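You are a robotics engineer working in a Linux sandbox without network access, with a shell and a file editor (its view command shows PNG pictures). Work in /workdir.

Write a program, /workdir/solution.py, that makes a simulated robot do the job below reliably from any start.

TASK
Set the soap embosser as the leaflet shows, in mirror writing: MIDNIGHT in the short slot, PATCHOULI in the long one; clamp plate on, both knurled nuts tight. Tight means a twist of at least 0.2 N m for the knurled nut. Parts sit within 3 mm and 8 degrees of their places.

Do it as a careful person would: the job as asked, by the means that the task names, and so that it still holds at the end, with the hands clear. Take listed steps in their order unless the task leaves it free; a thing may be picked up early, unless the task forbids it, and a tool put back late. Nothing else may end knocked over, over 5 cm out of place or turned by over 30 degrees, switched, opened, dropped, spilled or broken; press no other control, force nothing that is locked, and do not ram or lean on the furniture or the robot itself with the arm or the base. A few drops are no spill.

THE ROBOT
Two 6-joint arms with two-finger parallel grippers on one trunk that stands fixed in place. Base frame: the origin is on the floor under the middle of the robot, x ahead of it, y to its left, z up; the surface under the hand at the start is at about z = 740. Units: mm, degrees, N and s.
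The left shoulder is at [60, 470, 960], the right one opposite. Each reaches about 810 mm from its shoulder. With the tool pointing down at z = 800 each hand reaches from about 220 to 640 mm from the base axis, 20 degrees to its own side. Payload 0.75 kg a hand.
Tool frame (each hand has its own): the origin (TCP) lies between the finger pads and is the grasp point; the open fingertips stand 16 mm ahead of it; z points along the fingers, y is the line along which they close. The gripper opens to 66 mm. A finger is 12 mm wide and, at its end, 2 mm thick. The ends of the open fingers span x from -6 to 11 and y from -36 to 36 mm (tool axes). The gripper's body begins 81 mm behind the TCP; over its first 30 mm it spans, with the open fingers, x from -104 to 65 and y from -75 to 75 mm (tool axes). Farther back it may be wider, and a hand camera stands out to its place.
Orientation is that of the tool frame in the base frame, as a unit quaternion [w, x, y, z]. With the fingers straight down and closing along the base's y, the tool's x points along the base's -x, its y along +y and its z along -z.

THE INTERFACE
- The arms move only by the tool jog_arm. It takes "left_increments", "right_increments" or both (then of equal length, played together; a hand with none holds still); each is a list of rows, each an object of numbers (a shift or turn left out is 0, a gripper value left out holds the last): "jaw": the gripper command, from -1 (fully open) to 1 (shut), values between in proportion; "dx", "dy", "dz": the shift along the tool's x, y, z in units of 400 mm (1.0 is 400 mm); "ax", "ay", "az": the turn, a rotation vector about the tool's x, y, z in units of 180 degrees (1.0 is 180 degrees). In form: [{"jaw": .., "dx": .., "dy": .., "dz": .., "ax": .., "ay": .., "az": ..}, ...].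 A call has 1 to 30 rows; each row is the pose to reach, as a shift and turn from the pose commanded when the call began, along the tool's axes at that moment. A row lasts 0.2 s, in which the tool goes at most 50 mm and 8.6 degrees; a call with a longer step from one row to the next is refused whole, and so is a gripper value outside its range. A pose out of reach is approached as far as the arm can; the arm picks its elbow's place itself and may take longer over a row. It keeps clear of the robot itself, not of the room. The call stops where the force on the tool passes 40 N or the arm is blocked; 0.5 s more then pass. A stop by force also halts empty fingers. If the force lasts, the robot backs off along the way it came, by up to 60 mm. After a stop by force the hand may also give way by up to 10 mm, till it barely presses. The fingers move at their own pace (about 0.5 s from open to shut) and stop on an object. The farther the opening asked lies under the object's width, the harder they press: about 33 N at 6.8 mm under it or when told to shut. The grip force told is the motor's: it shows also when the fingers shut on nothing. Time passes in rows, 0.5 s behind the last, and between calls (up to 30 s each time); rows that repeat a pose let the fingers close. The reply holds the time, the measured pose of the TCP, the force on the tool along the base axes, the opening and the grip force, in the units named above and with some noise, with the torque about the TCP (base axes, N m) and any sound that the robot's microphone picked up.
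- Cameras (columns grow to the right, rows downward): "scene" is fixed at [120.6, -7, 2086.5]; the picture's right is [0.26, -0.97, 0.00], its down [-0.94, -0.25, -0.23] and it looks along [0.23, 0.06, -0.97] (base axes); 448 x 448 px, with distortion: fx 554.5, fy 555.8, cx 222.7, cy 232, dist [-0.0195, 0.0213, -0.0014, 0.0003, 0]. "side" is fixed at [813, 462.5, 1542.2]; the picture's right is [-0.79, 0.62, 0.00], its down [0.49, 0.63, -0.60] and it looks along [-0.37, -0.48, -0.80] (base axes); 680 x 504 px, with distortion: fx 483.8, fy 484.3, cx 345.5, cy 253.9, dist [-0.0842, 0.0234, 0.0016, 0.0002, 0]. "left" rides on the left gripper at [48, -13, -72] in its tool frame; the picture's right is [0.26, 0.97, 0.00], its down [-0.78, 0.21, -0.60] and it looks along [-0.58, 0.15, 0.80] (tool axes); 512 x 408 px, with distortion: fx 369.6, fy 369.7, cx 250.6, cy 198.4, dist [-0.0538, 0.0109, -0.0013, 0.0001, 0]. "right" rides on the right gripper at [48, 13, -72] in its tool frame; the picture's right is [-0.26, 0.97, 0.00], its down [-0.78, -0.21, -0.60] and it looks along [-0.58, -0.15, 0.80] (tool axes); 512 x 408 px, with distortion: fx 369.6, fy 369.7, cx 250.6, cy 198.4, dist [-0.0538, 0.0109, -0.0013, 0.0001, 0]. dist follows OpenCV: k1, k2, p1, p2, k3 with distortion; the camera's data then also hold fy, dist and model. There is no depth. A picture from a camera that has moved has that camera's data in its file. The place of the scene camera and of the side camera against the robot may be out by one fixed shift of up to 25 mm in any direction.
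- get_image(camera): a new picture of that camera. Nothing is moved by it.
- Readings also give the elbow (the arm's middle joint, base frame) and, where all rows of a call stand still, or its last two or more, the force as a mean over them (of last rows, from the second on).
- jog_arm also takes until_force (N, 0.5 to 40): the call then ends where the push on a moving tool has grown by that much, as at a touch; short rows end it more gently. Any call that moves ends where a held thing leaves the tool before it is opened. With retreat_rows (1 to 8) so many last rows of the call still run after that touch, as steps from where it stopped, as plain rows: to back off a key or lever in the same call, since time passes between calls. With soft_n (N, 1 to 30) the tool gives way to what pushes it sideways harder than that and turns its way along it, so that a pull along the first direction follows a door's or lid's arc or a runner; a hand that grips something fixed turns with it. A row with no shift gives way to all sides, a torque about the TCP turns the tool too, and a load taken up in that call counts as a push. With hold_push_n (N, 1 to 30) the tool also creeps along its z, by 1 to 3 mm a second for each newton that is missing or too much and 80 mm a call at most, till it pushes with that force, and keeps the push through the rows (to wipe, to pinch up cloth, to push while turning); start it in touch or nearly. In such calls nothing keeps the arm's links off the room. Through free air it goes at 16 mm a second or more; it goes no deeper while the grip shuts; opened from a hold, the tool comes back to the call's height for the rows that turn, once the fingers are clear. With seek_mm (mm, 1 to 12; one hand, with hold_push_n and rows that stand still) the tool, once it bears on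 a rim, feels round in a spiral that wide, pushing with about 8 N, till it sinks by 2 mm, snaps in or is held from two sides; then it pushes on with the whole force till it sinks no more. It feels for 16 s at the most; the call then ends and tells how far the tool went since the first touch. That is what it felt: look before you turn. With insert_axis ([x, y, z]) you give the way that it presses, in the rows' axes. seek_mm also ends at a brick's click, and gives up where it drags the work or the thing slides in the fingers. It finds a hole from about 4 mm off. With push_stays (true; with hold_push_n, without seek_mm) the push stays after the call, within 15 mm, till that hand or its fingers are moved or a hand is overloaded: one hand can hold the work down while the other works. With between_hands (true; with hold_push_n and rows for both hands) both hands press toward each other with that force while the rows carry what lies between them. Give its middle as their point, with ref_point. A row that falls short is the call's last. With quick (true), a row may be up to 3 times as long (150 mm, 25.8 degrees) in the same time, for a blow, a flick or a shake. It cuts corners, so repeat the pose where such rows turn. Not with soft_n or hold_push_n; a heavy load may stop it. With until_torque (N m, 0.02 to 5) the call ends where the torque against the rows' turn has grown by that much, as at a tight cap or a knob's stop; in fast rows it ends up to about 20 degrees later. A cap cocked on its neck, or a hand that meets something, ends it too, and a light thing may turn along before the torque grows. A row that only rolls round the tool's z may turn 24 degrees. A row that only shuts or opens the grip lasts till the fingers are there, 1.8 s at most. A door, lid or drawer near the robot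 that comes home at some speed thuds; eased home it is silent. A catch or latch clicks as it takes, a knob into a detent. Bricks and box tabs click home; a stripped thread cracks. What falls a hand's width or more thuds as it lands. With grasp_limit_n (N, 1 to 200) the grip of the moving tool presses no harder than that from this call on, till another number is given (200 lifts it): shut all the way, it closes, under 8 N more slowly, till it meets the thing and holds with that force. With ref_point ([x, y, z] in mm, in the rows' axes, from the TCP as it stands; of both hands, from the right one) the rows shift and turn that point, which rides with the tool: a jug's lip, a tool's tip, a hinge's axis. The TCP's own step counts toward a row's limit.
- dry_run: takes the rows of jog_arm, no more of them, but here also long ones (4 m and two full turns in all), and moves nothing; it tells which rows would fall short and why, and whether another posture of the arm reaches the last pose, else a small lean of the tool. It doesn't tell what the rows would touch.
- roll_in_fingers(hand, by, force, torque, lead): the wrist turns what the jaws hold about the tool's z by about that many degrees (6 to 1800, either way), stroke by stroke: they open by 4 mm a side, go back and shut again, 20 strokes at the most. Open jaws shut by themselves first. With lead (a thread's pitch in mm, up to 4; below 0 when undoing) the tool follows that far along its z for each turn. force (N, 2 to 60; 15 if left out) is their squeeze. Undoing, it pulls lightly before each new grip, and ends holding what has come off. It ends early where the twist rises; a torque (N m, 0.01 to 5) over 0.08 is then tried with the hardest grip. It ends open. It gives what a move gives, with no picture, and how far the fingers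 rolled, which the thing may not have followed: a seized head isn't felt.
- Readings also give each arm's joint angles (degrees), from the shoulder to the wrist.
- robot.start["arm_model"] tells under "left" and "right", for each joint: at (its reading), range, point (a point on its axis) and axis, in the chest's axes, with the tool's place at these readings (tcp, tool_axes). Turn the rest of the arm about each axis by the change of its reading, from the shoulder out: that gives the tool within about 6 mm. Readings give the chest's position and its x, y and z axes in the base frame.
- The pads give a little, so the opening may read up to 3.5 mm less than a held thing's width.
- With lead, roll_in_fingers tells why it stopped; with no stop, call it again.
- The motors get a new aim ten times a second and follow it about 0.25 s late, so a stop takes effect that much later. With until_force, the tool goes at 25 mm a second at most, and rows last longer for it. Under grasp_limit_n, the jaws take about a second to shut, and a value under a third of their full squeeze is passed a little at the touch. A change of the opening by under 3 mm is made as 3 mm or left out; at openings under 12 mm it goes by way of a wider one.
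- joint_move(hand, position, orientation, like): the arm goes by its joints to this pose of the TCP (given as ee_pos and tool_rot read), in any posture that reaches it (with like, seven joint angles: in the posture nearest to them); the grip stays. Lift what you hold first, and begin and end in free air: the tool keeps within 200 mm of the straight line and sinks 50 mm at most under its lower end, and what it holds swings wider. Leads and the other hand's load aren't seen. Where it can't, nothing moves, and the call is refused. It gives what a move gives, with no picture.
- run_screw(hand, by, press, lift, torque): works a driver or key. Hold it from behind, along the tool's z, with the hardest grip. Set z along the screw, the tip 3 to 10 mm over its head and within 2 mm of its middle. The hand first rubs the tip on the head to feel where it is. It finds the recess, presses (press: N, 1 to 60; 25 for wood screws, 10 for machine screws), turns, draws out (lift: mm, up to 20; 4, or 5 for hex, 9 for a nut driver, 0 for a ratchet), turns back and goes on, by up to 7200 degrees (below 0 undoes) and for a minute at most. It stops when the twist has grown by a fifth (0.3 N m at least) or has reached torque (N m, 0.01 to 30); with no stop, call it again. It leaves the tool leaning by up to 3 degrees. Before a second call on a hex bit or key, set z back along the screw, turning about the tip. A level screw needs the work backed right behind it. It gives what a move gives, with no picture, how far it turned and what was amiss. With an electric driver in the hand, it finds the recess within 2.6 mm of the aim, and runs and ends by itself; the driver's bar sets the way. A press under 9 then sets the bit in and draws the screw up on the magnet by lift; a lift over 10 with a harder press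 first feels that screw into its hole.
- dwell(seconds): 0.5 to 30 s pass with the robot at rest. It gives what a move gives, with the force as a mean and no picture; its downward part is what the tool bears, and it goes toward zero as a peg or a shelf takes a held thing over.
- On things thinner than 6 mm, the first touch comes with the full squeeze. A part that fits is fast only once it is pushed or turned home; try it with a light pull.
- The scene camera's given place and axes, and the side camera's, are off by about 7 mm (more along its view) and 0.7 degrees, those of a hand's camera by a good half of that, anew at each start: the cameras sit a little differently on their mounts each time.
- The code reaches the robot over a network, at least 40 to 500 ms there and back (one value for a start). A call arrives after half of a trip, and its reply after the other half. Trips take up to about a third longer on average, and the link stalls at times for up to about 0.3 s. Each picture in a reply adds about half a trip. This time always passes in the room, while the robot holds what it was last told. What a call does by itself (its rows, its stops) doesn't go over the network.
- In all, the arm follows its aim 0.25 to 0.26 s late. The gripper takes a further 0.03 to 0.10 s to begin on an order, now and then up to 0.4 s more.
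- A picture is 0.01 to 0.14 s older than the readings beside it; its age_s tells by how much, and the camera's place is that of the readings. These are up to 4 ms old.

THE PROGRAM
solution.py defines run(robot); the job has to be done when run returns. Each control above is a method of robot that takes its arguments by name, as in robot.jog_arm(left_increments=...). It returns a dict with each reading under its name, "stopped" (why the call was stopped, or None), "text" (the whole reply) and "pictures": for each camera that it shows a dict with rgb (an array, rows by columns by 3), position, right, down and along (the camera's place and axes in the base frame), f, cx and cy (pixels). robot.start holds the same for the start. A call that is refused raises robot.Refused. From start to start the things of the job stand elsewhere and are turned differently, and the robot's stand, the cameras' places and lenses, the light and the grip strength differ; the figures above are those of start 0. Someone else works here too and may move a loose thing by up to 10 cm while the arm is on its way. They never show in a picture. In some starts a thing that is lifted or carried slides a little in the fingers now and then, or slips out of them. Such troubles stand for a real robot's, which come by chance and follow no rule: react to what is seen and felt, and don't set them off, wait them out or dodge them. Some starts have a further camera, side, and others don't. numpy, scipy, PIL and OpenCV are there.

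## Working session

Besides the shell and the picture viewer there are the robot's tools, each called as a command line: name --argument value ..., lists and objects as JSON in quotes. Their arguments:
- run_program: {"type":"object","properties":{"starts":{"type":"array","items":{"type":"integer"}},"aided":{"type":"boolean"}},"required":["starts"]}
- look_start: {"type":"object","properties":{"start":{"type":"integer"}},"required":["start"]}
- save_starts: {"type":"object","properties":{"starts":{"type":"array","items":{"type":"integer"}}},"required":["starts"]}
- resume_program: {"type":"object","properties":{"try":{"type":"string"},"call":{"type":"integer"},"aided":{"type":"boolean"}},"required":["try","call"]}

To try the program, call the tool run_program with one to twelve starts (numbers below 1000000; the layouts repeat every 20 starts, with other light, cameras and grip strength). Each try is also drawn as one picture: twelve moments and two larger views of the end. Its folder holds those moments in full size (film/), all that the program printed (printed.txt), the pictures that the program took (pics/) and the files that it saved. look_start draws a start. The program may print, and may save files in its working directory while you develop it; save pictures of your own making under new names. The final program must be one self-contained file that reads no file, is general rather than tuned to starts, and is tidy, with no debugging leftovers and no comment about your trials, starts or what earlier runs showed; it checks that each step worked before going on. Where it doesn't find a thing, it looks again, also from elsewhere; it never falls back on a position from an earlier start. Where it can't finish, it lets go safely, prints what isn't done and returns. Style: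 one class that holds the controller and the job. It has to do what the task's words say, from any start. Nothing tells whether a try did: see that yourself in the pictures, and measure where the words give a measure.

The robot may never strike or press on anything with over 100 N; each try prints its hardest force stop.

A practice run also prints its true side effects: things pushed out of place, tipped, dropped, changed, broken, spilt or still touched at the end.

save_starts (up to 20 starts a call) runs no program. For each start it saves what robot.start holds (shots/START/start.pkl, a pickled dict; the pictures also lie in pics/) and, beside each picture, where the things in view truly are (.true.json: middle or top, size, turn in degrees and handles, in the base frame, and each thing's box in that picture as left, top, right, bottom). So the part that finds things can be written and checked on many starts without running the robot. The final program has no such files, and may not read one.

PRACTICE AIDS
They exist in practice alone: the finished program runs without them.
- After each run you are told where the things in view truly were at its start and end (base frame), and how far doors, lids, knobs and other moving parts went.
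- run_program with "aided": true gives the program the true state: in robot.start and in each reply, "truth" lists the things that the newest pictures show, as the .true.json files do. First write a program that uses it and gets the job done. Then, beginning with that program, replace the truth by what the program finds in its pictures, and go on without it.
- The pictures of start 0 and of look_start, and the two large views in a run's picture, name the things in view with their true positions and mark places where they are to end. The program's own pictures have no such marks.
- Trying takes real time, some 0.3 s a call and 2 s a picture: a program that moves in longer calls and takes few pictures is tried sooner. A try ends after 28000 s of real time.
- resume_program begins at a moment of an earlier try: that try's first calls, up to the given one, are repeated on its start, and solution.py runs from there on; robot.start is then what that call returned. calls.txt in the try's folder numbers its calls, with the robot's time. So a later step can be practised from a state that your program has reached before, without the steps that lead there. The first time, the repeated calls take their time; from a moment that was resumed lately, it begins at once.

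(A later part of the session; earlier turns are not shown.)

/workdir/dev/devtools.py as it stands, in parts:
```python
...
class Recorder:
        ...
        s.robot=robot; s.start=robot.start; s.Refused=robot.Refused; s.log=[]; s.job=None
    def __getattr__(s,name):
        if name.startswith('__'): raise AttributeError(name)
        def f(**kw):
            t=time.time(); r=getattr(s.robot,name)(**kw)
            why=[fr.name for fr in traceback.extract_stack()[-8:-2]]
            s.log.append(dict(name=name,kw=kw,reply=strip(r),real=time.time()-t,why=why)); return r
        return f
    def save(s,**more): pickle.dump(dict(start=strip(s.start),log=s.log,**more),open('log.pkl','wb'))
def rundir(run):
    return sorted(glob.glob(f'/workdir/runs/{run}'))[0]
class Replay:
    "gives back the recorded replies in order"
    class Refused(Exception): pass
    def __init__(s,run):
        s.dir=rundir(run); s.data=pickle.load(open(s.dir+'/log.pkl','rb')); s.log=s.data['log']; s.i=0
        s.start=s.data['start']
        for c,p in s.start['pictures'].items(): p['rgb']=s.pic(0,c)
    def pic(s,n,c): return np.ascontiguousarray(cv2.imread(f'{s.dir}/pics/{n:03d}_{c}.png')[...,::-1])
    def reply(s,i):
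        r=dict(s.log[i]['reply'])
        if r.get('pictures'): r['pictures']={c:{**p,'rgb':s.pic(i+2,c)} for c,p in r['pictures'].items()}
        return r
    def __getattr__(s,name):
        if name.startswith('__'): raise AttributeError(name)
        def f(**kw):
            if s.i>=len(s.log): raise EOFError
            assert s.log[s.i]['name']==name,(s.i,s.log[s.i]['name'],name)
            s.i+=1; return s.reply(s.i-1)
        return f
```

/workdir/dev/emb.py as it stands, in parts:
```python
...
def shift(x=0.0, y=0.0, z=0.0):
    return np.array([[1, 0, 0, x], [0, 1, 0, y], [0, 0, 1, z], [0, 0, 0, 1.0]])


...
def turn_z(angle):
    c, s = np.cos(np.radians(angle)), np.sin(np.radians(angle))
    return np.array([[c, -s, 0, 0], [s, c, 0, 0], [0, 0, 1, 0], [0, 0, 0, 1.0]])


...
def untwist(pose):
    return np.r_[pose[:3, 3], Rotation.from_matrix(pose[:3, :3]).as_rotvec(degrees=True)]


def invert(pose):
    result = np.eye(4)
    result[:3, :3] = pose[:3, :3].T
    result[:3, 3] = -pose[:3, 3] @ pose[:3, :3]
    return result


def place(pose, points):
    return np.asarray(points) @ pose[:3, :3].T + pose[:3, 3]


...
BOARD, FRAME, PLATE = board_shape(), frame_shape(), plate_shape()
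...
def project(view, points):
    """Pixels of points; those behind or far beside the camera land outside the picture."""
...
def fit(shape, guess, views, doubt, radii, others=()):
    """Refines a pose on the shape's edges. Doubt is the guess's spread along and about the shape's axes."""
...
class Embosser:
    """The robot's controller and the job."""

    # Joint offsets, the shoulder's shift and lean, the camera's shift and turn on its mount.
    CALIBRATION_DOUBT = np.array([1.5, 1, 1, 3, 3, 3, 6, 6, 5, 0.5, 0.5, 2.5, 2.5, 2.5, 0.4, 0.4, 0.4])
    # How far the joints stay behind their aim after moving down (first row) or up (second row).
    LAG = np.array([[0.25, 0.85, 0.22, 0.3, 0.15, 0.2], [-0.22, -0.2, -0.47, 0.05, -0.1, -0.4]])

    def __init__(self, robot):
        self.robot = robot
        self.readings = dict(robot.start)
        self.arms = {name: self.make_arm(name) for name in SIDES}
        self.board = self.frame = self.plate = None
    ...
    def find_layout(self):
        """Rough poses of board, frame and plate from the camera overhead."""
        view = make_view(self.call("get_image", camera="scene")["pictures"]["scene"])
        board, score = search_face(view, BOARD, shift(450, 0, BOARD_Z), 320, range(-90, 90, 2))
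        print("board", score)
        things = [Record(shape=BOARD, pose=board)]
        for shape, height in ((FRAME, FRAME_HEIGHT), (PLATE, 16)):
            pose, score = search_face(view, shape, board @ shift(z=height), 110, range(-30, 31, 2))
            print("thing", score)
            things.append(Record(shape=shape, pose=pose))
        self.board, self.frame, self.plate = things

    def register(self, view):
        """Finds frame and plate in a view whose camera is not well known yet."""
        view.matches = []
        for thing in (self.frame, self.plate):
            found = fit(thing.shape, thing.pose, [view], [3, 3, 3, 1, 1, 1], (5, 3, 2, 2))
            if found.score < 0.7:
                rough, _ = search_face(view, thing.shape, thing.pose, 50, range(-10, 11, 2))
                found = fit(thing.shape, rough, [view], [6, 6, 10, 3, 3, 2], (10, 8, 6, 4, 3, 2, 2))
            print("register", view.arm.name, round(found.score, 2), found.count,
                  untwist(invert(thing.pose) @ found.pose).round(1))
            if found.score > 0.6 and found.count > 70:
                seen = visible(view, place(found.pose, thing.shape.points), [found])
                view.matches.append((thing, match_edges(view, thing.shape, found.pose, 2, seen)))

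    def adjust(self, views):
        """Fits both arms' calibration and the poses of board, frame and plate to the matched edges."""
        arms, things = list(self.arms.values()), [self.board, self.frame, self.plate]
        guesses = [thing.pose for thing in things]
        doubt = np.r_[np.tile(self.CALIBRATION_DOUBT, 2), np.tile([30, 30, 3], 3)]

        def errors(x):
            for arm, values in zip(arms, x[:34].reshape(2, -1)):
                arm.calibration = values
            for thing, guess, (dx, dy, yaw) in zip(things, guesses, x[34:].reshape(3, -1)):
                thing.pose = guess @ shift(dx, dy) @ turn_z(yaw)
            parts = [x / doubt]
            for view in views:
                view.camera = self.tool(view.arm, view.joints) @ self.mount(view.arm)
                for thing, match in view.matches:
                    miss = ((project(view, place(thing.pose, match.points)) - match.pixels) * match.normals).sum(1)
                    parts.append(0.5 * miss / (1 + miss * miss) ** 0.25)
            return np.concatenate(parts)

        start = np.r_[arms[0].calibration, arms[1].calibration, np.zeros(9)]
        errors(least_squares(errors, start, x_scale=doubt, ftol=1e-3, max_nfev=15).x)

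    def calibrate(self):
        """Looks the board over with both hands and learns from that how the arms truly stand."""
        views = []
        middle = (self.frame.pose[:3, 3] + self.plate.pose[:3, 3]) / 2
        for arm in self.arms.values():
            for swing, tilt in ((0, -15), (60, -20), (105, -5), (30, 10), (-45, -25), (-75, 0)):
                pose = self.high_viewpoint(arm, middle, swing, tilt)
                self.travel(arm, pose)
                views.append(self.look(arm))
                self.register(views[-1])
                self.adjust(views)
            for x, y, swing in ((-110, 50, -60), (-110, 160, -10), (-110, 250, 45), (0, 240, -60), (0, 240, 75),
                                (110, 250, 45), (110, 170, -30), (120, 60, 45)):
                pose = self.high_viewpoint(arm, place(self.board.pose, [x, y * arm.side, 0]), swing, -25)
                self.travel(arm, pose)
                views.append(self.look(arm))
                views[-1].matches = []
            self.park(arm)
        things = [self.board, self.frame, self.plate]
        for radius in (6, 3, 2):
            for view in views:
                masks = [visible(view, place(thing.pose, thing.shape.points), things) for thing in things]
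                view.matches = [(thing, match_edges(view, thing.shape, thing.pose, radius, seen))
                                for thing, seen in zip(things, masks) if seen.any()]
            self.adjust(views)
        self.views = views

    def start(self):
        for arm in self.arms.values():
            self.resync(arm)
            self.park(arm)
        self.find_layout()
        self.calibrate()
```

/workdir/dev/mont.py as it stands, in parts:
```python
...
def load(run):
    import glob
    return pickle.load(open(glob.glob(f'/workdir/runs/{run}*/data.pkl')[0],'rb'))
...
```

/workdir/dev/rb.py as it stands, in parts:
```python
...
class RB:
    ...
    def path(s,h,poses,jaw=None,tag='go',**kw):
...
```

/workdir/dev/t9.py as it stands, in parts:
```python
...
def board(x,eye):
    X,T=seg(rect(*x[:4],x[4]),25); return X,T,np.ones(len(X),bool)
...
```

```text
register right 0.92 205 [-0.3 -0.4 -0.1  0.1 -0.   0. ]
register right 0.95 203 [ 3.  -0.2 -1.8  0.2  0.2 -0.4]
register right 0.95 194 [ 3.   0.6 -1.5  0.3  0.3 -0.5]
register right 0.95 195 [ 0.5  0.4  0.6 -0.2 -0.4  0.1]
register right 0.9 207 [ 0.7  0.1 -0.1 -0.2  0.   0.2]
register right 0.97 163 [-0.3 -0.1  0.7 -0.1  0.1 -0.1]
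register right 0.95 203 [-0.2  0.2  0.5 -0.3  0.2  0. ]
[-1.31 -0.21  0.27  2.35  1.   -0.63  0.97  2.25  3.1   0.27  0.02 -1.46  1.12 -8.03 -0.52 -0.41 -0.25]
[-0.34  0.56 -0.77  2.65 -1.54  1.33 -0.95 -2.25  2.12  0.41  0.06  1.77  3.72 -4.1   0.12 -0.28 -0.23]
[405.75   9.59 748.     0.     0.     0.6 ] [453.62  10.09 762.     0.     0.     0.63] [343.5    8.86 764.     0.     0.     0.64]

start 8: the program ran to its end; ended at 99 s after 63 calls; force stops 0; side effects: none; picture: runs/005_start8/film.png
truly, at the start (base frame, mm): clamp plate middle [342.0, 56.0, 762.0], turned -90.0 degrees; letter m block middle [432.0, -242.0, 747.0], turned 114.0 degrees; letter i block middle [256.0, 301.0, 747.0], turned -105.0 degrees; letter d block middle [265.0, 167.0, 754.0], turned 94.0 degrees; letter n block middle [328.0, -200.0, 762.0], turned -5.0 degrees; letter i block middle [268.0, 242.0, 754.0], turned -24.0 degrees; letter g block middle [547.0, 119.0, 749.0], turned -98.0 degrees; letter h block middle [507.0, -68.0, 762.0], turned 174.0 degrees; letter t block middle [266.0, -178.0, 754.0], turned 34.0 degrees; letter p block middle [324.0, -102.0, 762.0], turned 153.0 degrees; letter a block middle [553.0, 163.0, 749.0], turned -7.0 degrees; letter t block middle [257.0, 98.0, 747.0], turned -33.0 degrees; letter c block middle [368.0, 231.0, 762.0], turned 100.0 degrees; letter h block middle [476.0, 248.0, 762.0], turned -177.0 degrees; letter o block middle [255.0, -39.0, 747.0], turned -146.0 degrees; letter u block middle [388.0, -254.0, 747.0], turned -34.0 degrees
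truly, at the end (base frame, mm): clamp plate middle [342.0, 56.0, 762.0], turned -90.0 degrees; letter m block middle [432.0, -242.0, 747.0], turned 114.0 degrees; letter i block middle [256.0, 301.0, 747.0], turned -105.0 degrees; letter d block middle [265.0, 167.0, 754.0], turned 94.0 degrees; letter n block middle [328.0, -200.0, 762.0], turned -5.0 degrees; letter i block middle [268.0, 242.0, 754.0], turned -24.0 degrees; letter g block middle [547.0, 119.0, 749.0], turned -98.0 degrees; letter h block middle [507.0, -68.0, 762.0], turned 174.0 degrees; letter t block middle [266.0, -178.0, 754.0], turned 34.0 degrees; letter p block middle [324.0, -102.0, 762.0], turned 153.0 degrees; letter a block middle [553.0, 163.0, 749.0], turned -7.0 degrees; letter t block middle [257.0, 98.0, 747.0], turned -33.0 degrees; letter c block middle [368.0, 231.0, 762.0], turned 100.0 degrees; letter h block middle [476.0, 248.0, 762.0], turned -177.0 degrees; letter o block middle [255.0, -39.0, 747.0], turned -146.0 degrees; letter u block middle [388.0, -254.0, 747.0], turned -34.0 degrees
board 0.4381661946034027
thing 0.7540726549247243
thing 0.8467377847823148
register left 0.5 211 [  0.9 -23.5  -6.1  -0.   -1.7   5.8]
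register left 0.89 176 [ -7.4 -13.9   8.3  -1.8  -1.9   4.6]
register left 0.97 200 [-17.7   1.7   0.5   0.9  -1.    2.5]
register left 0.92 212 [-1.8  0.7 -0.3  0.5 -0.3  0.3]
register left 0.98 220 [-1.9 -2.5 -0.2 -0.2  0.1 -0. ]
register left 0.96 150 [-1.8 -2.4  0.1 -0.4  0.3  0. ]
register left 0.96 207 [-0.3  1.6  0.  -0.5  0.2  0.1]
register left 0.94 205 [-0.4  0.8  0.3 -0.5  0.1  0.2]
register left 0.97 234 [-0.8  0.1 -0.4  0.3 -0.1  0.2]
register left 0.89 206 [-0.8 -0.4 -0.3  0.2  0.4  0.2]
register left 0.98 192 [ 0.3  0.5  0.4  0.   0.3 -0. ]
register left 0.96 211 [ 0.2  0.   0.5  0.1  0.2 -0.1]
register right 0.99 203 [14.7 -1.3 -3.5 -0.4 -1.  -0.6]
register right 0.83 201 [14.7 -0.2 -5.8 -0.3 -1.1 -0.5]
register right 0.88 198 [0.1 1.3 0.9 0.1 0.1 0.1]
register right 0.76 217 [-0.1  0.4  1.2  0.1 -0.2  0. ]
register right 0.87 198 [-0.3 -0.5 -0.3 -0.1  0.1 -0. ]
register right 0.76 223 [-0.8  0.4  0.8  0.2  0.2  0.1]
register right 0.84 207 [ 0.9 -0.3  0.7 -0.   0.2 -0.2]
register right 0.8 171 [ 1.  -0.3  1.  -0.   0.3 -0.2]
register right 0.81 206 [-2.4 -1.3  0.   0.2 -0.   0.1]
register right 0.79 220 [-2.1  1.5 -0.   1.2 -0.5  0.2]
register right 0.96 167 [-2.6  5.3  1.3  0.3 -0.6 -0.1]
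register right 0.82 210 [-2.5  0.5 -0.1  0.1 -0.9  0.1]
[-0.25  0.45  0.17 -0.41  2.26 -4.62  0.4   0.25 -0.29 -0.21 -0.32  1.58 -1.85  7.44  0.44  0.08  0.12]
[ 0.18 -0.02 -0.22  0.67  0.49 -0.7  -0.38 -0.25 -0.12  0.1   0.22  2.97 -2.69 -6.51  0.    0.   -0.1 ]
[413.02  51.66 748.     0.     0.    -0.44] [446.94  57.94 762.     0.     0.     0.3 ] [337.07  57.33 764.     0.     0.     0.3 ]

start 9: the program ran to its end; ended at 94 s after 63 calls; force stops 0; side effects: none; picture: runs/005_start9/film.png
truly, at the start (base frame, mm): clamp plate middle [442.0, 56.0, 762.0], turned -90.0 degrees; letter m block middle [616.0, -28.0, 762.0], turned 50.0 degrees; letter i block middle [396.0, 202.0, 762.0], turned 126.0 degrees; letter d block middle [552.0, 209.0, 762.0], turned 172.0 degrees; letter n block middle [413.0, -183.0, 762.0], turned 25.0 degrees; letter i block middle [365.0, -71.0, 747.0], turned -177.0 degrees; letter g block middle [581.0, 311.0, 762.0], turned 55.0 degrees; letter h block middle [656.0, 265.0, 748.0], turned 104.0 degrees; letter t block middle [443.0, 223.0, 762.0], turned -149.0 degrees; letter p block middle [504.0, -207.0, 762.0], turned -145.0 degrees; letter a block middle [421.0, 300.0, 762.0], turned 43.0 degrees; letter t block middle [364.0, -160.0, 754.0], turned 70.0 degrees; letter c block middle [398.0, 249.0, 762.0], turned 126.0 degrees; letter h block middle [493.0, 261.0, 762.0], turned 12.0 degrees; letter o block middle [638.0, 103.0, 754.0], turned -176.0 degrees; letter u block middle [452.0, -234.0, 754.0], turned 0.0 degrees
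truly, at the end (base frame, mm): clamp plate middle [442.0, 56.0, 762.0], turned -90.0 degrees; letter m block middle [616.0, -28.0, 762.0], turned 50.0 degrees; letter i block middle [396.0, 202.0, 762.0], turned 126.0 degrees; letter d block middle [552.0, 209.0, 762.0], turned 172.0 degrees; letter n block middle [413.0, -183.0, 762.0], turned 25.0 degrees; letter i block middle [365.0, -71.0, 747.0], turned -177.0 degrees; letter g block middle [581.0, 311.0, 762.0], turned 55.0 degrees; letter h block middle [656.0, 265.0, 748.0], turned 104.0 degrees; letter t block middle [443.0, 223.0, 762.0], turned -149.0 degrees; letter p block middle [504.0, -207.0, 762.0], turned -145.0 degrees; letter a block middle [421.0, 300.0, 762.0], turned 43.0 degrees; letter t block middle [364.0, -160.0, 754.0], turned 70.0 degrees; letter c block middle [398.0, 249.0, 762.0], turned 126.0 degrees; letter h block middle [493.0, 261.0, 762.0], turned 12.0 degrees; letter o block middle [638.0, 103.0, 754.0], turned -176.0 degrees; letter u block middle [452.0, -234.0, 754.0], turned 0.0 degrees
board 0.4190905601648105
thing 0.6309449381096268
thing 0.8312265146137552
register left 0.49 175 [11.9 23.9 -4.8 -0.1  3.4  9.5]
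register left 0.92 240 [20.  11.5 -8.1  1.4  3.5  9.5]
register left 0.99 206 [20.8 -1.5 -2.6  0.2  2.   6.2]
register left 0.93 193 [-8.3 -2.6  0.4  0.6  1.4 -0. ]
register left 0.93 180 [ 0.5 -0.7  0.2  0.1  0.   0.2]
register left 0.94 222 [ 0.2  1.4  0.7 -0.1 -0.1  0.1]
register left 0.94 229 [ 3.   3.4 -0.5 -0.2 -0.3  0.3]
register left 0.96 176 [ 2.9  2.1 -0.8 -0.1  0.1  0.4]
register left 0.97 109 [-0.5  0.4  0.4 -0.4 -0.3 -0.1]
register left 0.85 242 [-0.5 -0.5 -0.3  0.1 -0.3 -0. ]
register left 0.95 76 [-0.6  0.7 -0.9 -0.2  0.1 -0.2]
register left 0.92 239 [-0.5  0.4 -1.2 -0.1  0.2 -0.1]
register right 0.53 191 [-14.8  14.3   2.8  -2.3  -2.   -5.6]
register right 0.94 236 [-24.1   0.3   7.8   1.5  -1.8  -2.3]
register right 0.89 206 [ 2.7  1.7  1.   0.2 -0.6  0.2]
register right 0.91 206 [ 2.5  1.7 -0.1 -0.  -0.7  0. ]
register right 0.8 213 [-0.3  0.2  0.  -0.  -0.2  0.1]
register right 0.91 175 [-0.4  0.1 -0.2 -0.2 -0.2 -0. ]
register right 0.86 203 [-0.7  0.6 -0.6  0.2 -0.1  0.2]
register right 0.92 206 [-1.   0.6 -0.1  0.   0.1 -0. ]
register right 0.96 133 [-0.4 -0.8  1.6 -0.4 -0.3 -0.1]
register right 0.95 231 [-0.4 -0.5  0.9 -0.4 -0.  -0. ]
register right 0.97 123 [-0.5 -0.4 -1.1 -0.3  0.1 -0.1]
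register right 0.93 228 [-0.2 -0.1 -1.4 -0.3  0.1 -0. ]
[ 2.09  0.16 -0.48 -4.08 -3.59 -8.4  -3.01 -0.27  0.09  0.17  0.39  0.17  5.08 -9.58 -0.36 -0.27 -0.02]
[-0.98  0.88 -0.33  0.55  1.92 -0.66  3.1   0.31  6.1   0.35  0.17 -3.1  -1.72  4.55  0.08 -0.25 -0.11]
[476.93  62.57 748.     0.     0.    -0.36] [555.61  50.86 762.     0.     0.    -0.92] [445.9   52.64 764.     0.     0.    -0.91]

start 13: the program ran to its end; ended at 95 s after 63 calls; force stops 0; side effects: none; picture: runs/005_start13/film.png
truly, at the start (base frame, mm): clamp plate middle [392.0, 6.0, 762.0], turned -90.0 degrees; letter m block middle [562.0, -193.0, 762.0], turned -96.0 degrees; letter i block middle [387.0, 283.0, 762.0], turned 92.0 degrees; letter d block middle [590.0, 166.0, 754.0], turned -179.0 degrees; letter n block middle [566.0, -16.0, 762.0], turned 109.0 degrees; letter i block middle [315.0, 101.0, 754.0], turned 71.0 degrees; letter g block middle [540.0, 208.0, 762.0], turned 66.0 degrees; letter h block middle [594.0, 211.0, 754.0], turned 158.0 degrees; letter t block middle [315.0, -215.0, 754.0], turned 24.0 degrees; letter p block middle [466.0, -265.0, 762.0], turned -135.0 degrees; letter a block middle [377.0, 197.0, 762.0], turned 157.0 degrees; letter t block middle [580.0, -296.0, 747.0], turned -76.0 degrees; letter c block middle [563.0, 36.0, 762.0], turned 173.0 degrees; letter h block middle [345.0, 280.0, 762.0], turned -81.0 degrees; letter o block middle [296.0, 0.0, 748.0], turned 75.0 degrees; letter u block middle [550.0, -226.0, 762.0], turned -108.0 degrees
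truly, at the end (base frame, mm): clamp plate middle [392.0, 6.0, 762.0], turned -90.0 degrees; letter m block middle [562.0, -193.0, 762.0], turned -96.0 degrees; letter i block middle [387.0, 283.0, 762.0], turned 92.0 degrees; letter d block middle [590.0, 166.0, 754.0], turned -179.0 degrees; letter n block middle [566.0, -16.0, 762.0], turned 109.0 degrees; letter i block middle [315.0, 101.0, 754.0], turned 71.0 degrees; letter g block middle [540.0, 208.0, 762.0], turned 66.0 degrees; letter h block middle [594.0, 211.0, 754.0], turned 158.0 degrees; letter t block middle [315.0, -215.0, 754.0], turned 24.0 degrees; letter p block middle [466.0, -265.0, 762.0], turned -135.0 degrees; letter a block middle [377.0, 197.0, 762.0], turned 157.0 degrees; letter t block middle [580.0, -296.0, 747.0], turned -76.0 degrees; letter c block middle [563.0, 36.0, 762.0], turned 173.0 degrees; letter h block middle [345.0, 280.0, 762.0], turned -81.0 degrees; letter o block middle [296.0, 0.0, 748.0], turned 75.0 degrees; letter u block middle [550.0, -226.0, 762.0], turned -108.0 degrees
board 0.46806395788960453
thing 0.8024030560856659
thing 0.8498285602014602
register left 0.96 210 [ -3.  -29.3  -4.9  -1.6   2.2  -2.2]
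register left 0.89 173 [ -2.4 -25.   -1.5  -1.8   1.1  -2.3]
register left 0.92 212 [ 5.4  0.5  0.4  0.2 -0.1  0.1]
register left 0.94 189 [ 5.   0.9  0.8  0.   0.  -0. ]
register left 0.97 205 [ 0.3 -0.2 -0.6 -0.   0.1  0.1]
register left 0.93 210 [ 0.1 -0.2 -0.1 -0.  -0.1  0.1]
register left 0.94 210 [ 1.2 -0.8 -0.  -0.  -0.1 -0.1]
register left 0.91 185 [ 1.1 -1.  -0.   0.2 -0.   0.1]
register left 0.98 148 [-0.6  0.1  1.  -0.2 -0.4 -0.1]
register left 0.92 236 [-0.4  0.2 -0.5 -0.3  0.2 -0.1]
register left 0.98 139 [-1.2 -0.3 -0.  -0.1  0.2 -0. ]
register left 0.93 234 [-1.  -0.2  0.1  0.   0.2 -0.1]
register right 0.99 191 [-8.2 -0.7 -3.5  1.4  1.  -0.8]
register right 0.93 213 [-8.1  0.9 -1.9  1.5  0.8 -0.8]
register right 0.98 214 [ 0.4 -2.3 -0.4  0.1  0.3 -0. ]
register right 0.96 202 [ 0.4 -2.4  0.   0.1  0.2  0. ]
register right 0.98 208 [-0.3  0.3  0.2  0.   0.1 -0. ]
register right 0.96 204 [-0.2  0.2  0.2  0.2 -0.   0.1]
register right 0.98 201 [ 0.3  0.4  0.3 -0.   0.1 -0.1]
register right 0.96 198 [ 0.5  0.5  0.2  0.2 -0.   0.1]
register right 0.98 180 [ 0.3  0.7  0.4  0.  -0.2  0.1]
register right 0.93 215 [ 0.3  0.6  0.3 -0.2  0.1  0.1]
register right 0.97 156 [ 0.4 -0.4  0.5  0.   0.2  0. ]
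register right 0.95 218 [ 0.2 -0.2  0.3 -0.   0.3  0. ]
[ 0.82  0.4  -0.18 -2.16  0.03  2.67 -0.38 -0.91  1.42 -0.   -0.06  4.82 -1.84 -3.82 -0.06 -0.11 -0.28]
[ 0.44  0.19  0.15 -1.8   0.58  0.29  0.38  0.92  1.67 -0.02 -0.06  0.38 -1.05 -3.4  -0.11  0.14  0.1 ]
[448.73  20.06 748.     0.     0.     0.2 ] [499.69   5.06 762.     0.     0.    -0.12] [389.87   5.39 764.     0.     0.    -0.16]

start 14: the program ran to its end; ended at 95 s after 63 calls; force stops 0; side effects: none; picture: runs/005_start14/film.png
truly, at the start (base frame, mm): clamp plate middle [342.0, 6.0, 762.0], turned -90.0 degrees; letter m block middle [541.0, -153.0, 754.0], turned -152.0 degrees; letter i block middle [550.0, -32.0, 747.0], turned 19.0 degrees; letter d block middle [266.0, -62.0, 754.0], turned 147.0 degrees; letter n block middle [473.0, -141.0, 762.0], turned -161.0 degrees; letter i block middle [520.0, 260.0, 762.0], turned -80.0 degrees; letter g block middle [248.0, 160.0, 747.0], turned -166.0 degrees; letter h block middle [258.0, 136.0, 748.0], turned -86.0 degrees; letter t block middle [399.0, -138.0, 762.0], turned -52.0 degrees; letter p block middle [314.0, -216.0, 762.0], turned 63.0 degrees; letter a block middle [296.0, 255.0, 762.0], turned -10.0 degrees; letter t block middle [344.0, -265.0, 762.0], turned 174.0 degrees; letter c block middle [323.0, 145.0, 762.0], turned -162.0 degrees; letter h block middle [397.0, 20.0, 762.0], turned 89.0 degrees; letter o block middle [546.0, -235.0, 747.0], turned -38.0 degrees; letter u block middle [564.0, -108.0, 748.0], turned -87.0 degrees
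truly, at the end (base frame, mm): clamp plate middle [342.0, 6.0, 762.0], turned -90.0 degrees; letter m block middle [541.0, -153.0, 754.0], turned -152.0 degrees; letter i block middle [550.0, -32.0, 747.0], turned 19.0 degrees; letter d block middle [266.0, -62.0, 754.0], turned 147.0 degrees; letter n block middle [473.0, -141.0, 762.0], turned -161.0 degrees; letter i block middle [520.0, 260.0, 762.0], turned -80.0 degrees; letter g block middle [248.0, 160.0, 747.0], turned -166.0 degrees; letter h block middle [258.0, 136.0, 748.0], turned -86.0 degrees; letter t block middle [399.0, -138.0, 762.0], turned -52.0 degrees; letter p block middle [314.0, -216.0, 762.0], turned 63.0 degrees; letter a block middle [296.0, 255.0, 762.0], turned -10.0 degrees; letter t block middle [344.0, -265.0, 762.0], turned 174.0 degrees; letter c block middle [323.0, 145.0, 762.0], turned -162.0 degrees; letter h block middle [397.0, 20.0, 762.0], turned 89.0 degrees; letter o block middle [546.0, -235.0, 747.0], turned -38.0 degrees; letter u block middle [564.0, -108.0, 748.0], turned -87.0 degrees
board 0.38543963831827865
thing 0.6675327343087362
thing 0.7750642239048134
register left 0.99 218 [-28.8  -3.4   0.3   1.1   0.2   1.5]
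register left 0.91 152 [-24.7  -0.4   1.2   1.1   0.4   1.5]
register left 0.92 196 [ 0.8 -1.4  0.7  0.  -0.  -0. ]
register left 0.91 223 [ 1.2  2.5 -0.1 -0.1 -0.3 -0. ]
register left 0.99 196 [ 0.2  0.1  0.4 -0.1 -0.1 -0. ]
register left 0.93 211 [ 0.2  0.   0.2 -0.1 -0.1 -0. ]
register left 0.97 196 [ 0.1 -0.4  0.1 -0.3  0.2 -0. ]
register left 0.94 189 [ 0.2 -0.7  0.3 -0.4  0.1 -0. ]
register left 0.98 196 [-0.9  0.8  0.4  0.4 -0.1  0.1]
register left 0.94 193 [-0.9  0.4 -0.3  0.2  0.5  0.1]
register left 0.98 212 [-0.5  0.   0.   0.2  0.6 -0.1]
register left 0.97 189 [-0.5  0.2  0.8  0.3  0.5 -0.3]
register right 0.98 218 [ 2.6  8.3 -5.6 -2.  -3.7  2.1]
register right 0.91 159 [  2.8   4.5 -11.5  -1.5  -1.6   2.1]
register right 0.97 193 [ 5.7 -1.2  0.1 -0.1 -0.3  0.1]
register right 0.91 229 [ 5.8 -1.5 -0.7  0.  -0.3  0. ]
register right 0.98 189 [ 0.8 -0.1  0.3  0.2 -0.   0. ]
register right 0.9 206 [ 0.8  0.1  0.3  0.1 -0.  -0.1]
register right 0.97 190 [-0.3  0.2 -0.   0.   0.1  0.1]
register right 0.95 206 [-0.2  0.2  0.   0.2 -0.   0.1]
register right 0.98 229 [ 0.3 -0.4  0.5 -0.4 -0.1  0.1]
register right 0.89 176 [ 0.3 -0.3 -0.  -0.3  0.1  0.1]
register right 0.99 193 [-0.4  0.1  0.9 -0.2  0.2 -0.1]
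register right 0.96 187 [-0.3  0.4  1.1 -0.2  0.2  0.1]
[ 0.08  0.33 -0.03  0.3  -1.29 -1.56 -1.65  1.68  1.    0.07 -0.21  0.78 -2.01 -2.13  0.07  0.16  0.13]
[-1.58 -0.34 -0.02  4.    0.55  1.31  1.63 -1.68  0.81  0.08  0.32 -3.59  1.2  -6.73  0.16 -0.05  0.09]
[437.48  11.57 748.     0.     0.    -0.13] [452.68   5.67 762.     0.     0.    -0.2 ] [342.76   5.97 764.     0.     0.    -0.19]

start 16: the program ran to its end; ended at 104 s after 63 calls; force stops 0; side effects: none; picture: runs/005_start16/film.png
truly, at the start (base frame, mm): clamp plate middle [342.0, 156.0, 762.0], turned -90.0 degrees; letter m block middle [522.0, 38.0, 762.0], turned 75.0 degrees; letter i block middle [248.0, 165.0, 747.0], turned 23.0 degrees; letter d block middle [519.0, 242.0, 762.0], turned -75.0 degrees; letter n block middle [505.0, -110.0, 762.0], turned -66.0 degrees; letter i block middle [546.0, 310.0, 754.0], turned -79.0 degrees; letter g block middle [268.0, 333.0, 754.0], turned 116.0 degrees; letter h block middle [466.0, 342.0, 762.0], turned 99.0 degrees; letter t block middle [497.0, -80.0, 762.0], turned -81.0 degrees; letter p block middle [265.0, 39.0, 754.0], turned -70.0 degrees; letter a block middle [354.0, 430.0, 762.0], turned 125.0 degrees; letter t block middle [538.0, -2.0, 754.0], turned -149.0 degrees; letter c block middle [540.0, 146.0, 754.0], turned 158.0 degrees; letter h block middle [246.0, 283.0, 748.0], turned 17.0 degrees; letter o block middle [255.0, 117.0, 747.0], turned 128.0 degrees; letter u block middle [323.0, -8.0, 762.0], turned -147.0 degrees
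truly, at the end (base frame, mm): clamp plate middle [342.0, 156.0, 762.0], turned -90.0 degrees; letter m block middle [522.0, 38.0, 762.0], turned 75.0 degrees; letter i block middle [248.0, 165.0, 747.0], turned 23.0 degrees; letter d block middle [519.0, 242.0, 762.0], turned -75.0 degrees; letter n block middle [505.0, -110.0, 762.0], turned -66.0 degrees; letter i block middle [546.0, 310.0, 754.0], turned -79.0 degrees; letter g block middle [268.0, 333.0, 754.0], turned 116.0 degrees; letter h block middle [466.0, 342.0, 762.0], turned 99.0 degrees; letter t block middle [497.0, -80.0, 762.0], turned -81.0 degrees; letter p block middle [265.0, 39.0, 754.0], turned -70.0 degrees; letter a block middle [354.0, 430.0, 762.0], turned 125.0 degrees; letter t block middle [538.0, -2.0, 754.0], turned -149.0 degrees; letter c block middle [540.0, 146.0, 754.0], turned 158.0 degrees; letter h block middle [246.0, 283.0, 748.0], turned 17.0 degrees; letter o block middle [255.0, 117.0, 747.0], turned 128.0 degrees; letter u block middle [323.0, -8.0, 762.0], turned -147.0 degrees
board 0.4601934690876081
thing 0.7751282204198473
thing 0.8421134171624302
register left 0.98 206 [ -3.1 -17.   -3.6   2.    0.3  -5.2]
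register left 0.92 189 [-0.4 -4.9 -2.9  1.5 -0.1 -5.4]
register left 0.99 195 [ 2.7  3.8  0.3 -0.3 -0.2  0.1]
register left 0.82 200 [ 2.6 -0.7  0.8 -0.3  0.1  0.1]
register left 0.98 186 [-0.6  1.8  0.5 -0.3  0.1  0.1]
register left 0.96 176 [-0.6  2.7  0.4 -0.4  0.1  0.2]
register left 0.98 199 [-0.2 -0.9  0.5  0.1 -0.   0. ]
register left 0.96 198 [-0.3 -0.6  0.4  0.1 -0.1 -0. ]
register left 0.99 208 [-0.  -0.4  0.1  0.2 -0.4 -0. ]
register left 0.89 232 [ 0.  -0.3 -0.7  0.2  0.1 -0. ]
register left 0.97 180 [-0.3  0.3  0.7  0.1  0.1 -0. ]
register left 0.94 230 [-0.2  0.2  0.3  0.1  0.2  0. ]
register right 0.99 179 [-3.8  5.   0.8 -1.7 -1.   2.2]
register right 0.94 202 [-3.9  0.8 -0.5 -1.9 -0.6  2.1]
register right 0.99 183 [-0.1  0.6  0.1  0.   0.  -0. ]
register right 0.94 205 [ 0.1  0.7 -0.2  0.  -0.1 -0. ]
register right 0.99 181 [-0.3 -0.2  0.  -0.   0.  -0. ]
register right 0.95 211 [-0.1 -0.1 -0.2 -0.  -0.   0. ]
register right 0.99 184 [-0.1 -0.1  0.2 -0.   0.1 -0. ]
register right 0.94 208 [ 0.   0.1 -0.   0.  -0.1 -0. ]
register right 0.99 184 [-0.1 -1.   0.1 -0.1  0.1  0.1]
register right 0.92 218 [-0.1 -1.   0.2 -0.1  0.2  0.1]
register right 0.99 175 [ 0.   0.  -0.1  0.   0.   0. ]
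register right 0.93 228 [ 0.1  0.1  0.  -0.1  0.2  0.1]
[-0.54  0.1  -0.45  2.03 -1.16  3.64 -0.21  1.52 -0.08 -0.17  0.01  1.83 -4.89 -2.65 -0.21 -0.05 -0.17]
[-0.77 -0.03  0.22  1.57 -1.26  0.6   0.21 -1.53  0.82  0.11 -0.05 -1.04 -1.45  2.83 -0.14 -0.09 -0.02]
[409.27 164.96 748.     0.     0.    -0.22] [457.32 154.11 762.     0.     0.    -0.32] [347.18 154.55 764.     0.     0.    -0.29]

start 19: the program ran to its end; ended at 96 s after 63 calls; force stops 0; side effects: none; picture: runs/005_start19/film.png
truly, at the start (base frame, mm): clamp plate middle [392.0, 56.0, 762.0], turned -90.0 degrees; letter m block middle [477.0, -188.0, 762.0], turned 143.0 degrees; letter i block middle [319.0, 210.0, 754.0], turned 151.0 degrees; letter d block middle [506.0, 236.0, 762.0], turned 80.0 degrees; letter n block middle [535.0, -243.0, 747.0], turned 96.0 degrees; letter i block middle [450.0, 272.0, 762.0], turned -96.0 degrees; letter g block middle [381.0, 231.0, 762.0], turned 100.0 degrees; letter h block middle [600.0, 129.0, 749.0], turned 75.0 degrees; letter t block middle [557.0, 62.0, 762.0], turned -148.0 degrees; letter p block middle [403.0, -209.0, 762.0], turned 80.0 degrees; letter a block middle [592.0, 223.0, 754.0], turned -161.0 degrees; letter t block middle [299.0, -71.0, 747.0], turned -150.0 degrees; letter c block middle [535.0, 205.0, 762.0], turned 91.0 degrees; letter h block middle [592.0, 309.0, 754.0], turned 144.0 degrees; letter o block middle [338.0, 53.0, 762.0], turned -180.0 degrees; letter u block middle [592.0, -44.0, 754.0], turned -83.0 degrees
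truly, at the end (base frame, mm): clamp plate middle [392.0, 56.0, 762.0], turned -90.0 degrees; letter m block middle [477.0, -188.0, 762.0], turned 143.0 degrees; letter i block middle [319.0, 210.0, 754.0], turned 151.0 degrees; letter d block middle [506.0, 236.0, 762.0], turned 80.0 degrees; letter n block middle [535.0, -243.0, 747.0], turned 96.0 degrees; letter i block middle [450.0, 272.0, 762.0], turned -96.0 degrees; letter g block middle [381.0, 231.0, 762.0], turned 100.0 degrees; letter h block middle [600.0, 129.0, 749.0], turned 75.0 degrees; letter t block middle [557.0, 62.0, 762.0], turned -148.0 degrees; letter p block middle [403.0, -209.0, 762.0], turned 80.0 degrees; letter a block middle [592.0, 223.0, 754.0], turned -161.0 degrees; letter t block middle [299.0, -71.0, 747.0], turned -150.0 degrees; letter c block middle [535.0, 205.0, 762.0], turned 91.0 degrees; letter h block middle [592.0, 309.0, 754.0], turned 144.0 degrees; letter o block middle [338.0, 53.0, 762.0], turned -180.0 degrees; letter u block middle [592.0, -44.0, 754.0], turned -83.0 degrees
board 0.4420964520676692
thing 0.7434183497667515
thing 0.8388035445680098
register left 0.97 182 [ 7.8  9.5  0.2 -0.3  2.5 -1.2]
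register left 0.9 219 [ 8.3  9.9  4.7 -0.4  2.2 -1.2]
register left 0.99 210 [-3.  -1.5  0.8 -0.  -0.4  0.1]
register left 0.89 203 [-3.  -1.5  0.   0.3 -0.4  0.2]
register left 0.99 200 [-1.3 -0.2 -0.3  0.1 -0.  -0.1]
register left 0.95 198 [-1.3 -0.1 -0.3 -0.  -0.1 -0.1]
register left 0.96 221 [ 0.9 -0.7 -0.   0.2 -0.  -0. ]
register left 0.96 188 [ 1.  -1.  -0.1  0.2 -0.1 -0. ]
register left 0.99 197 [ 0.3  0.3 -0.1 -0.2  0.1  0.1]
register left 0.87 234 [0.3 0.1 0.9 0.2 0.1 0.1]
register left 0.97 155 [-0.5  0.3 -0.  -0.2  0.2 -0.1]
register left 0.93 232 [-0.3 -0.1 -0.1 -0.1  0.3 -0.1]
register right 0.53 198 [-6.7  5.8 -1.1  0.1 -0.2 -1.9]
register right 0.94 220 [-13.8  -2.6   7.6   0.7  -0.6  -1.5]
register right 0.85 217 [-0.9  0.5 -1.1  0.2  0.   0. ]
register right 0.89 188 [-1.2  1.1 -0.6  0.1  0.1 -0. ]
register right 0.97 222 [ 0.1  3.3 -0.1 -0.  -0.   0.1]
register right 0.91 180 [-0.2 -0.9  0.2 -0.   0.1 -0. ]
register right 0.96 212 [-1.1 -0.2  0.1 -0.   0.  -0.1]
register right 0.94 187 [-1.1  0.1  0.2 -0.  -0.1 -0.1]
register right 0.96 186 [ 0.3 -1.9  0.9 -0.2 -0.1 -0.1]
register right 0.94 242 [ 0.4 -1.6  1.  -0.3  0.1 -0.1]
register right 0.96 162 [ 0.3 -0.   0.1 -0.1  0.2 -0.1]
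register right 0.93 234 [ 0.3  0.   0.5 -0.2  0.5  0. ]
[ 0.82 -0.2  -0.23 -1.61 -1.45  2.15 -1.1  -1.32  1.46  0.12  0.43 -6.1  -0.54  4.92  0.04  0.32  0.36]
[-0.29  0.13  0.22 -0.3   0.6  -1.35  1.1   1.31  1.19  0.02 -0.02 -3.09  1.07  8.52 -0.2   0.08  0.11]
[443.03  54.87 748.     0.     0.    -0.25] [504.06  54.47 762.     0.     0.    -0.34] [394.07  55.14 764.     0.     0.    -0.33]
```

```bash
cd /workdir; python3 - <<'E'
s=open('dev/devtools.py').read()
i=s.index("    def __getattr__(s,name):\n        if name.startswith('__'): raise AttributeError(name)\n        def f(**kw):\n            if s.i>=len")
s=s[:i]+'''    def __getattr__(s,name):
        if name.startswith('__'): raise AttributeError(name)
        def f(**kw):
            if s.i>=len(s.log): raise EOFError
            if s.strict:
                assert s.log[s.i]['name']==name,(s.i,s.log[s.i]['name'],name)
                s.i+=1; return s.reply(s.i-1)
            k=s.i
            while k<len(s.log) and s.log[k]['name']!='get_image': k+=1
            if name=='get_image':
                if k>=len(s.log): raise EOFError
                s.i=k+1; return s.reply(k)
            k-=1
            while s.log[k]['name']=='get_image': k-=1
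            return s.reply(k)
        return f
    strict=False
'''
open('dev/devtools.py','w').write(s)
s=open('dev/emb.py').read()
s=s.replace('''        print("board", score)\n''','').replace('''            print("thing", score)\n''','')
s=s.replace('''            print("register", view.arm.name, round(found.score, 2), found.count,
                  untwist(invert(thing.pose) @ found.pose).round(1))
''','')
s=s.replace('''        doubt = np.r_[np.tile(self.CALIBRATION_DOUBT, 2), np.tile([30, 30, 3], 3)]
''','''        doubt = np.r_[np.tile(self.CALIBRATION_DOUBT, 2), 30, 30, 3, np.tile([4, 4, 2], 3)]
''')
s=s.replace('''            for thing, guess, (dx, dy, yaw) in zip(things, guesses, x[34:].reshape(3, -1)):
                thing.pose = guess @ shift(dx, dy) @ turn_z(yaw)
''','''            together, *own = [shift(dx, dy) @ turn_z(yaw) for dx, dy, yaw in x[34:].reshape(4, 3)]
            for thing, guess, move in zip(things, guesses, own):
                thing.pose = guesses[0] @ together @ invert(guesses[0]) @ guess @ move
''')
s=s.replace("np.zeros(9)]","np.zeros(12)]").replace("0.5, 0.5, 2.5, 2.5, 2.5, 0.4","0.5, 0.5, 2.5, 2.5, 6, 0.4")
s=s.replace('''        for radius in (6, 3, 2):
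            for view in views:''','''        self.board.pose = fit(BOARD, self.board.pose, views, [8, 8, 0.01, 0.01, 0.01, 2], (20, 14, 10, 6),
                              things[1:]).pose
        for radius in (5, 3, 2):
            for view in views:''')
open('dev/emb.py','w').write(s)
E
cat > dev/prep.py <<'E'
import sys; sys.path.insert(0,'/workdir/dev')
import emb,time,pickle; from emb import *; from devtools import *; from common import truth
for run in sys.argv[1:]:
    s=int(run.split('start')[1])%20
    r=Replay(run); j=Embosser(r); t=time.time(); j.start(); t=time.time()-t
    e=np.concatenate([((project(v,place(th.pose,m.points))-m.pixels)*m.normals).sum(1) for v in j.views for th,m in v.matches if th is not j.board])
    eb=[np.median(abs(((project(v,place(th.pose,m.points))-m.pixels)*m.normals).sum(1))) for v in j.views for th,m in v.matches if th is j.board and len(m.points)>5]
    print(run,round(t),'rms',(1.48*np.median(abs(e))).round(2),'board',np.median(eb).round(2),np.max(eb).round(2),*[untwist(invert(j.board.pose)@t.pose)[[0,1,5]] for t in (j.frame,j.plate)],*[a.calibration[11:14].round(1) for a in j.arms.values()])
    pickle.dump(dict(cal={n:a.calibration for n,a in j.arms.items()},poses=[t.pose for t in (j.board,j.frame,j.plate)]),open(r.dir+'/cal.pkl','wb'))
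E
export OMP_NUM_THREADS=1 OPENBLAS_NUM_THREADS=1; cd runs; ls -d 005_* | xargs -P2 -n6 python3 ../dev/prep.py
```

```text
[ WARN:0@2.626] global loadsave.cpp:275 findDecoder imread_('/workdir/runs/005_start0/pics/008_left.png'): can't open/read file: check file path/integrity
Traceback (most recent call last):
  File "/workdir/runs/../dev/prep.py", line 5, in <module>
    r=Replay(run); j=Embosser(r); t=time.time(); j.start(); t=time.time()-t
                                                 ~~~~~~~^^
  File "/workdir/dev/emb.py", line 537, in start
    self.calibrate()
    ~~~~~~~~~~~~~~^^
  File "/workdir/dev/emb.py", line 511, in calibrate
    views.append(self.look(arm))
                 ~~~~~~~~~^^^^^
  File "/workdir/dev/emb.py", line 429, in look
    view = make_view(self.call("get_image", camera=arm.name)["pictures"][arm.name], arm.white)
                     ~~~~~~~~~^^^^^^^^^^^^^^^^^^^^^^^^^^^^^^
  File "/workdir/dev/emb.py", line 359, in call
    reply = getattr(self.robot, control)(**arguments)
  File "/workdir/dev/devtools.py", line 44, in f
    s.i=k+1; return s.reply(k)
                    ~~~~~~~^^^
  File "/workdir/dev/devtools.py", line 31, in reply
    if r.get('pictures'): r['pictures']={c:{**p,'rgb':s.pic(i+2,c)} for c,p in r['pictures'].items()}
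                                                      ~~~~~^^^^^^^
  File "/workdir/dev/devtools.py", line 28, in pic
    def pic(s,n,c): return np.ascontiguousarray(cv2.imread(f'{s.dir}/pics/{n:03d}_{c}.png')[...,::-1])
                                                ~~~~~~~~~~~~~~~~~~~~~~~~~~~~~~~~~~~~~~~~~~~^^^^^^^^^^
TypeError: 'NoneType' object is not subscriptable
[ WARN:0@3.082] global loadsave.cpp:275 findDecoder imread_('/workdir/runs/005_start2/pics/010_left.png'): can't open/read file: check file path/integrity
Traceback (most recent call last):
  File "/workdir/runs/../dev/prep.py", line 5, in <module>
    r=Replay(run); j=Embosser(r); t=time.time(); j.start(); t=time.time()-t
                                                 ~~~~~~~^^
  File "/workdir/dev/emb.py", line 537, in start
    self.calibrate()
    ~~~~~~~~~~~~~~^^
  File "/workdir/dev/emb.py", line 511, in calibrate
    views.append(self.look(arm))
                 ~~~~~~~~~^^^^^
  File "/workdir/dev/emb.py", line 429, in look
    view = make_view(self.call("get_image", camera=arm.name)["pictures"][arm.name], arm.white)
                     ~~~~~~~~~^^^^^^^^^^^^^^^^^^^^^^^^^^^^^^
  File "/workdir/dev/emb.py", line 359, in call
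    reply = getattr(self.robot, control)(**arguments)
  File "/workdir/dev/devtools.py", line 44, in f
    s.i=k+1; return s.reply(k)
                    ~~~~~~~^^^
  File "/workdir/dev/devtools.py", line 31, in reply
    if r.get('pictures'): r['pictures']={c:{**p,'rgb':s.pic(i+2,c)} for c,p in r['pictures'].items()}
                                                      ~~~~~^^^^^^^
  File "/workdir/dev/devtools.py", line 28, in pic
    def pic(s,n,c): return np.ascontiguousarray(cv2.imread(f'{s.dir}/pics/{n:03d}_{c}.png')[...,::-1])
                                                ~~~~~~~~~~~~~~~~~~~~~~~~~~~~~~~~~~~~~~~~~~~^^^^^^^^^^
TypeError: 'NoneType' object is not subscriptable
```

```bash
cd /workdir; ls runs/005_start0/pics | grep png | tr '\n' ' '; head -14 runs/005_start0/calls.txt | tr '\n' ';'; python3 - <<'E'
import pickle,numpy as np
d=pickle.load(open('runs/005_start0/log.pkl','rb'))
print([(i,l['name'][:5],round(l['real'],1)) for i,l in enumerate(d['log'])][:30]); print(sum(l['real'] for l in d['log']))
print(d['log'][0]['reply']['text'][:700])
E
wc -l dev/emb.py
```

```text
000_left.png 000_right.png 000_scene.png 000_side.png 006_scene.png 009_left.png 011_left.png 014_left.png 016_left.png 019_left.png 021_left.png 024_left.png 026_left.png 029_left.png 031_left.png 034_left.png 036_left.png 039_left.png 041_left.png 045_right.png 048_right.png 050_right.png 053_right.png 055_right.png 058_right.png 060_right.png 063_right.png 065_right.png 068_right.png 071_right.png 073_right.png 076_right.png 078_right.png 1 1.0 s joint_move;2 4.5 s jog_arm;3 5.7 s joint_move;4 8.8 s jog_arm;5 9.2 s get_image;6 15.2 s jog_arm;7 15.6 s get_image;8 18.6 s jog_arm;9 19.0 s get_image;10 21.4 s jog_arm;11 21.9 s get_image;12 25.1 s jog_arm;13 25.5 s get_image;14 29.2 s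 jog_arm;[(0, 'joint', 0.7), (1, 'jog_a', 1.8), (2, 'joint', 0.7), (3, 'jog_a', 2.0), (4, 'get_i', 0.6), (5, 'jog_a', 3.5), (6, 'get_i', 0.8), (7, 'jog_a', 1.8), (8, 'get_i', 0.6), (9, 'jog_a', 1.4), (10, 'get_i', 0.9), (11, 'jog_a', 1.9), (12, 'get_i', 0.8), (13, 'jog_a', 2.4), (14, 'get_i', 0.9), (15, 'jog_a', 1.8), (16, 'get_i', 0.8), (17, 'jog_a', 1.5), (18, 'get_i', 1.0), (19, 'jog_a', 1.8), (20, 'get_i', 0.8), (21, 'jog_a', 2.1), (22, 'get_i', 1.2), (23, 'jog_a', 2.3), (24, 'get_i', 0.8), (25, 'jog_a', 3.5), (26, 'get_i', 1.2), (27, 'jog_a', 1.3), (28, 'get_i', 1.1), (29, 'jog_a', 2.2)]
91.72443175315857
t: 1.0
left_ee_pos: [343.3, 82.7, 1020.2]
left_tool_rot: [-0.011, 0.002, 1.0, 0.017]
left_contact_force: [-2.7, 3.5, -0.1]
left_wrist_torque: [-0.01, -0.02, -0.01]
left_opening: 66.1
left_grasp_force: 0.0
left_joint angles: [53.9, 27.0, 0.0, 59.4, -0.1, 96.1, 53.6]
left_elbow: [171.0, 317.0, 1200.1]
right_ee_pos: [379.9, -171.2, 978.4]
right_tool_rot: [-0.009, -0.003, 1.0, -0.009]
right_contact_force: [-2.6, -1.9, -1.3]
right_wrist_torque: [0.08, 0.0, 0.0]
right_opening: 66.1
right_grasp_force: 0.0
right_joint angles: [43.1, 17.5, 0.0, 82.2, -0.1, 81.8, 42.7]
right_elbow: [167.2, -369.9, 1228.0]
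chest position: [0.2, 0.2, 959.9]
chest axes: [[1.0, 0.0, 0.0], [0.0, 1.0, 0.0], [0.0, 0.0, 1.0]]
537 dev/emb.py
```

```bash
cd /workdir; python3 - <<'E'
s=open('dev/devtools.py').read()
s=s.replace("        s.start=s.data['start']\n","        s.start=s.data['start']\n        nums=sorted(int(os.path.basename(f).split('_')[0]) for f in glob.glob(s.dir+'/pics/*.png')); nums=[n for n in nums if n>0]\n        s.num=dict(zip([i for i,l in enumerate(s.log) if l['name']=='get_image'],nums))\n")
s=s.replace("s.pic(i+2,c)","s.pic(s.num[i],c)")
open('dev/devtools.py','w').write(s)
E
export OMP_NUM_THREADS=1 OPENBLAS_NUM_THREADS=1; cd runs; ls -d 005_* | xargs -P2 -n6 python3 ../dev/prep.py 2>&1 | tail -20
```

```text
005_start0 11 rms 0.36 board 0.46 0.86 [48.28 -0.06 -0.01] [-61.91  -0.05  -0.02] [ 0.9 -1.4 -8.7] [2.3 2.9 3.4]
005_start1 11 rms 0.31 board 0.43 0.89 [48.26  0.25  0.02] [-61.98   0.25  -0.03] [ 0.  -1.8  2.4] [ 0.8 -3.8 -5.6]
005_start13 9 rms 0.28 board 0.57 1.11 [48.06  0.22  0.02] [-62.04   0.23  -0.01] [ 4.7 -2.3 -3.6] [ 0.2 -1.6 -3.2]
005_start14 11 rms 0.32 board 0.57 1.09 [48.23  0.32 -0.01] [-61.8    0.27  -0.01] [ 0.9 -2.5 -1.8] [-3.8  0.8 -6.6]
005_start16 9 rms 0.27 board 0.45 0.81 [48.14 -0.11 -0.07] [-62.03  -0.12  -0.06] [ 1.8 -5.  -2.6] [-1.2 -1.7  3.1]
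005_start19 11 rms 0.27 board 0.56 0.81 [48.14  0.04  0.02] [-62.02   0.02   0.03] [-6.  -0.8  5.1] [-3.2  0.8  8.7]
005_start2 11 rms 0.28 board 0.5 0.87 [48.19  0.07 -0.06] [-61.94   0.13  -0.05] [ 2.5  0.7 -1.1] [-1.   0.4  8.9]
005_start3 9 rms 0.39 board 0.51 0.97 [48.11 -0.17 -0.03] [-61.99  -0.15  -0.03] [ 2.3 -2.5 -2.6] [-1.2 -1.4  1.2]
005_start4 11 rms 0.41 board 0.52 1.22 [48.14 -0.47  0.  ] [-62.06  -0.56   0.02] [ 1.1 -1.8  8.8] [ 0.4 -1.7  4.6]
005_start7 10 rms 0.32 board 0.54 1.02 [48.16  0.    0.02] [-61.94  -0.04   0.02] [-1.5  1.4 -8.3] [ 1.6  3.7 -4.2]
005_start8 11 rms 0.34 board 0.42 1.28 [48.17 -0.21 -0.09] [-61.9   -0.12  -0.07] [ 1.4 -2.6  7.8] [ 2.8 -3.5 -6.2]
005_start9 11 rms 0.49 board 0.53 1.18 [48.12  0.79  0.05] [-62.06   0.63   0.  ] [ 0.   4.9 -9.5] [-2.8 -1.6  6. ]
```

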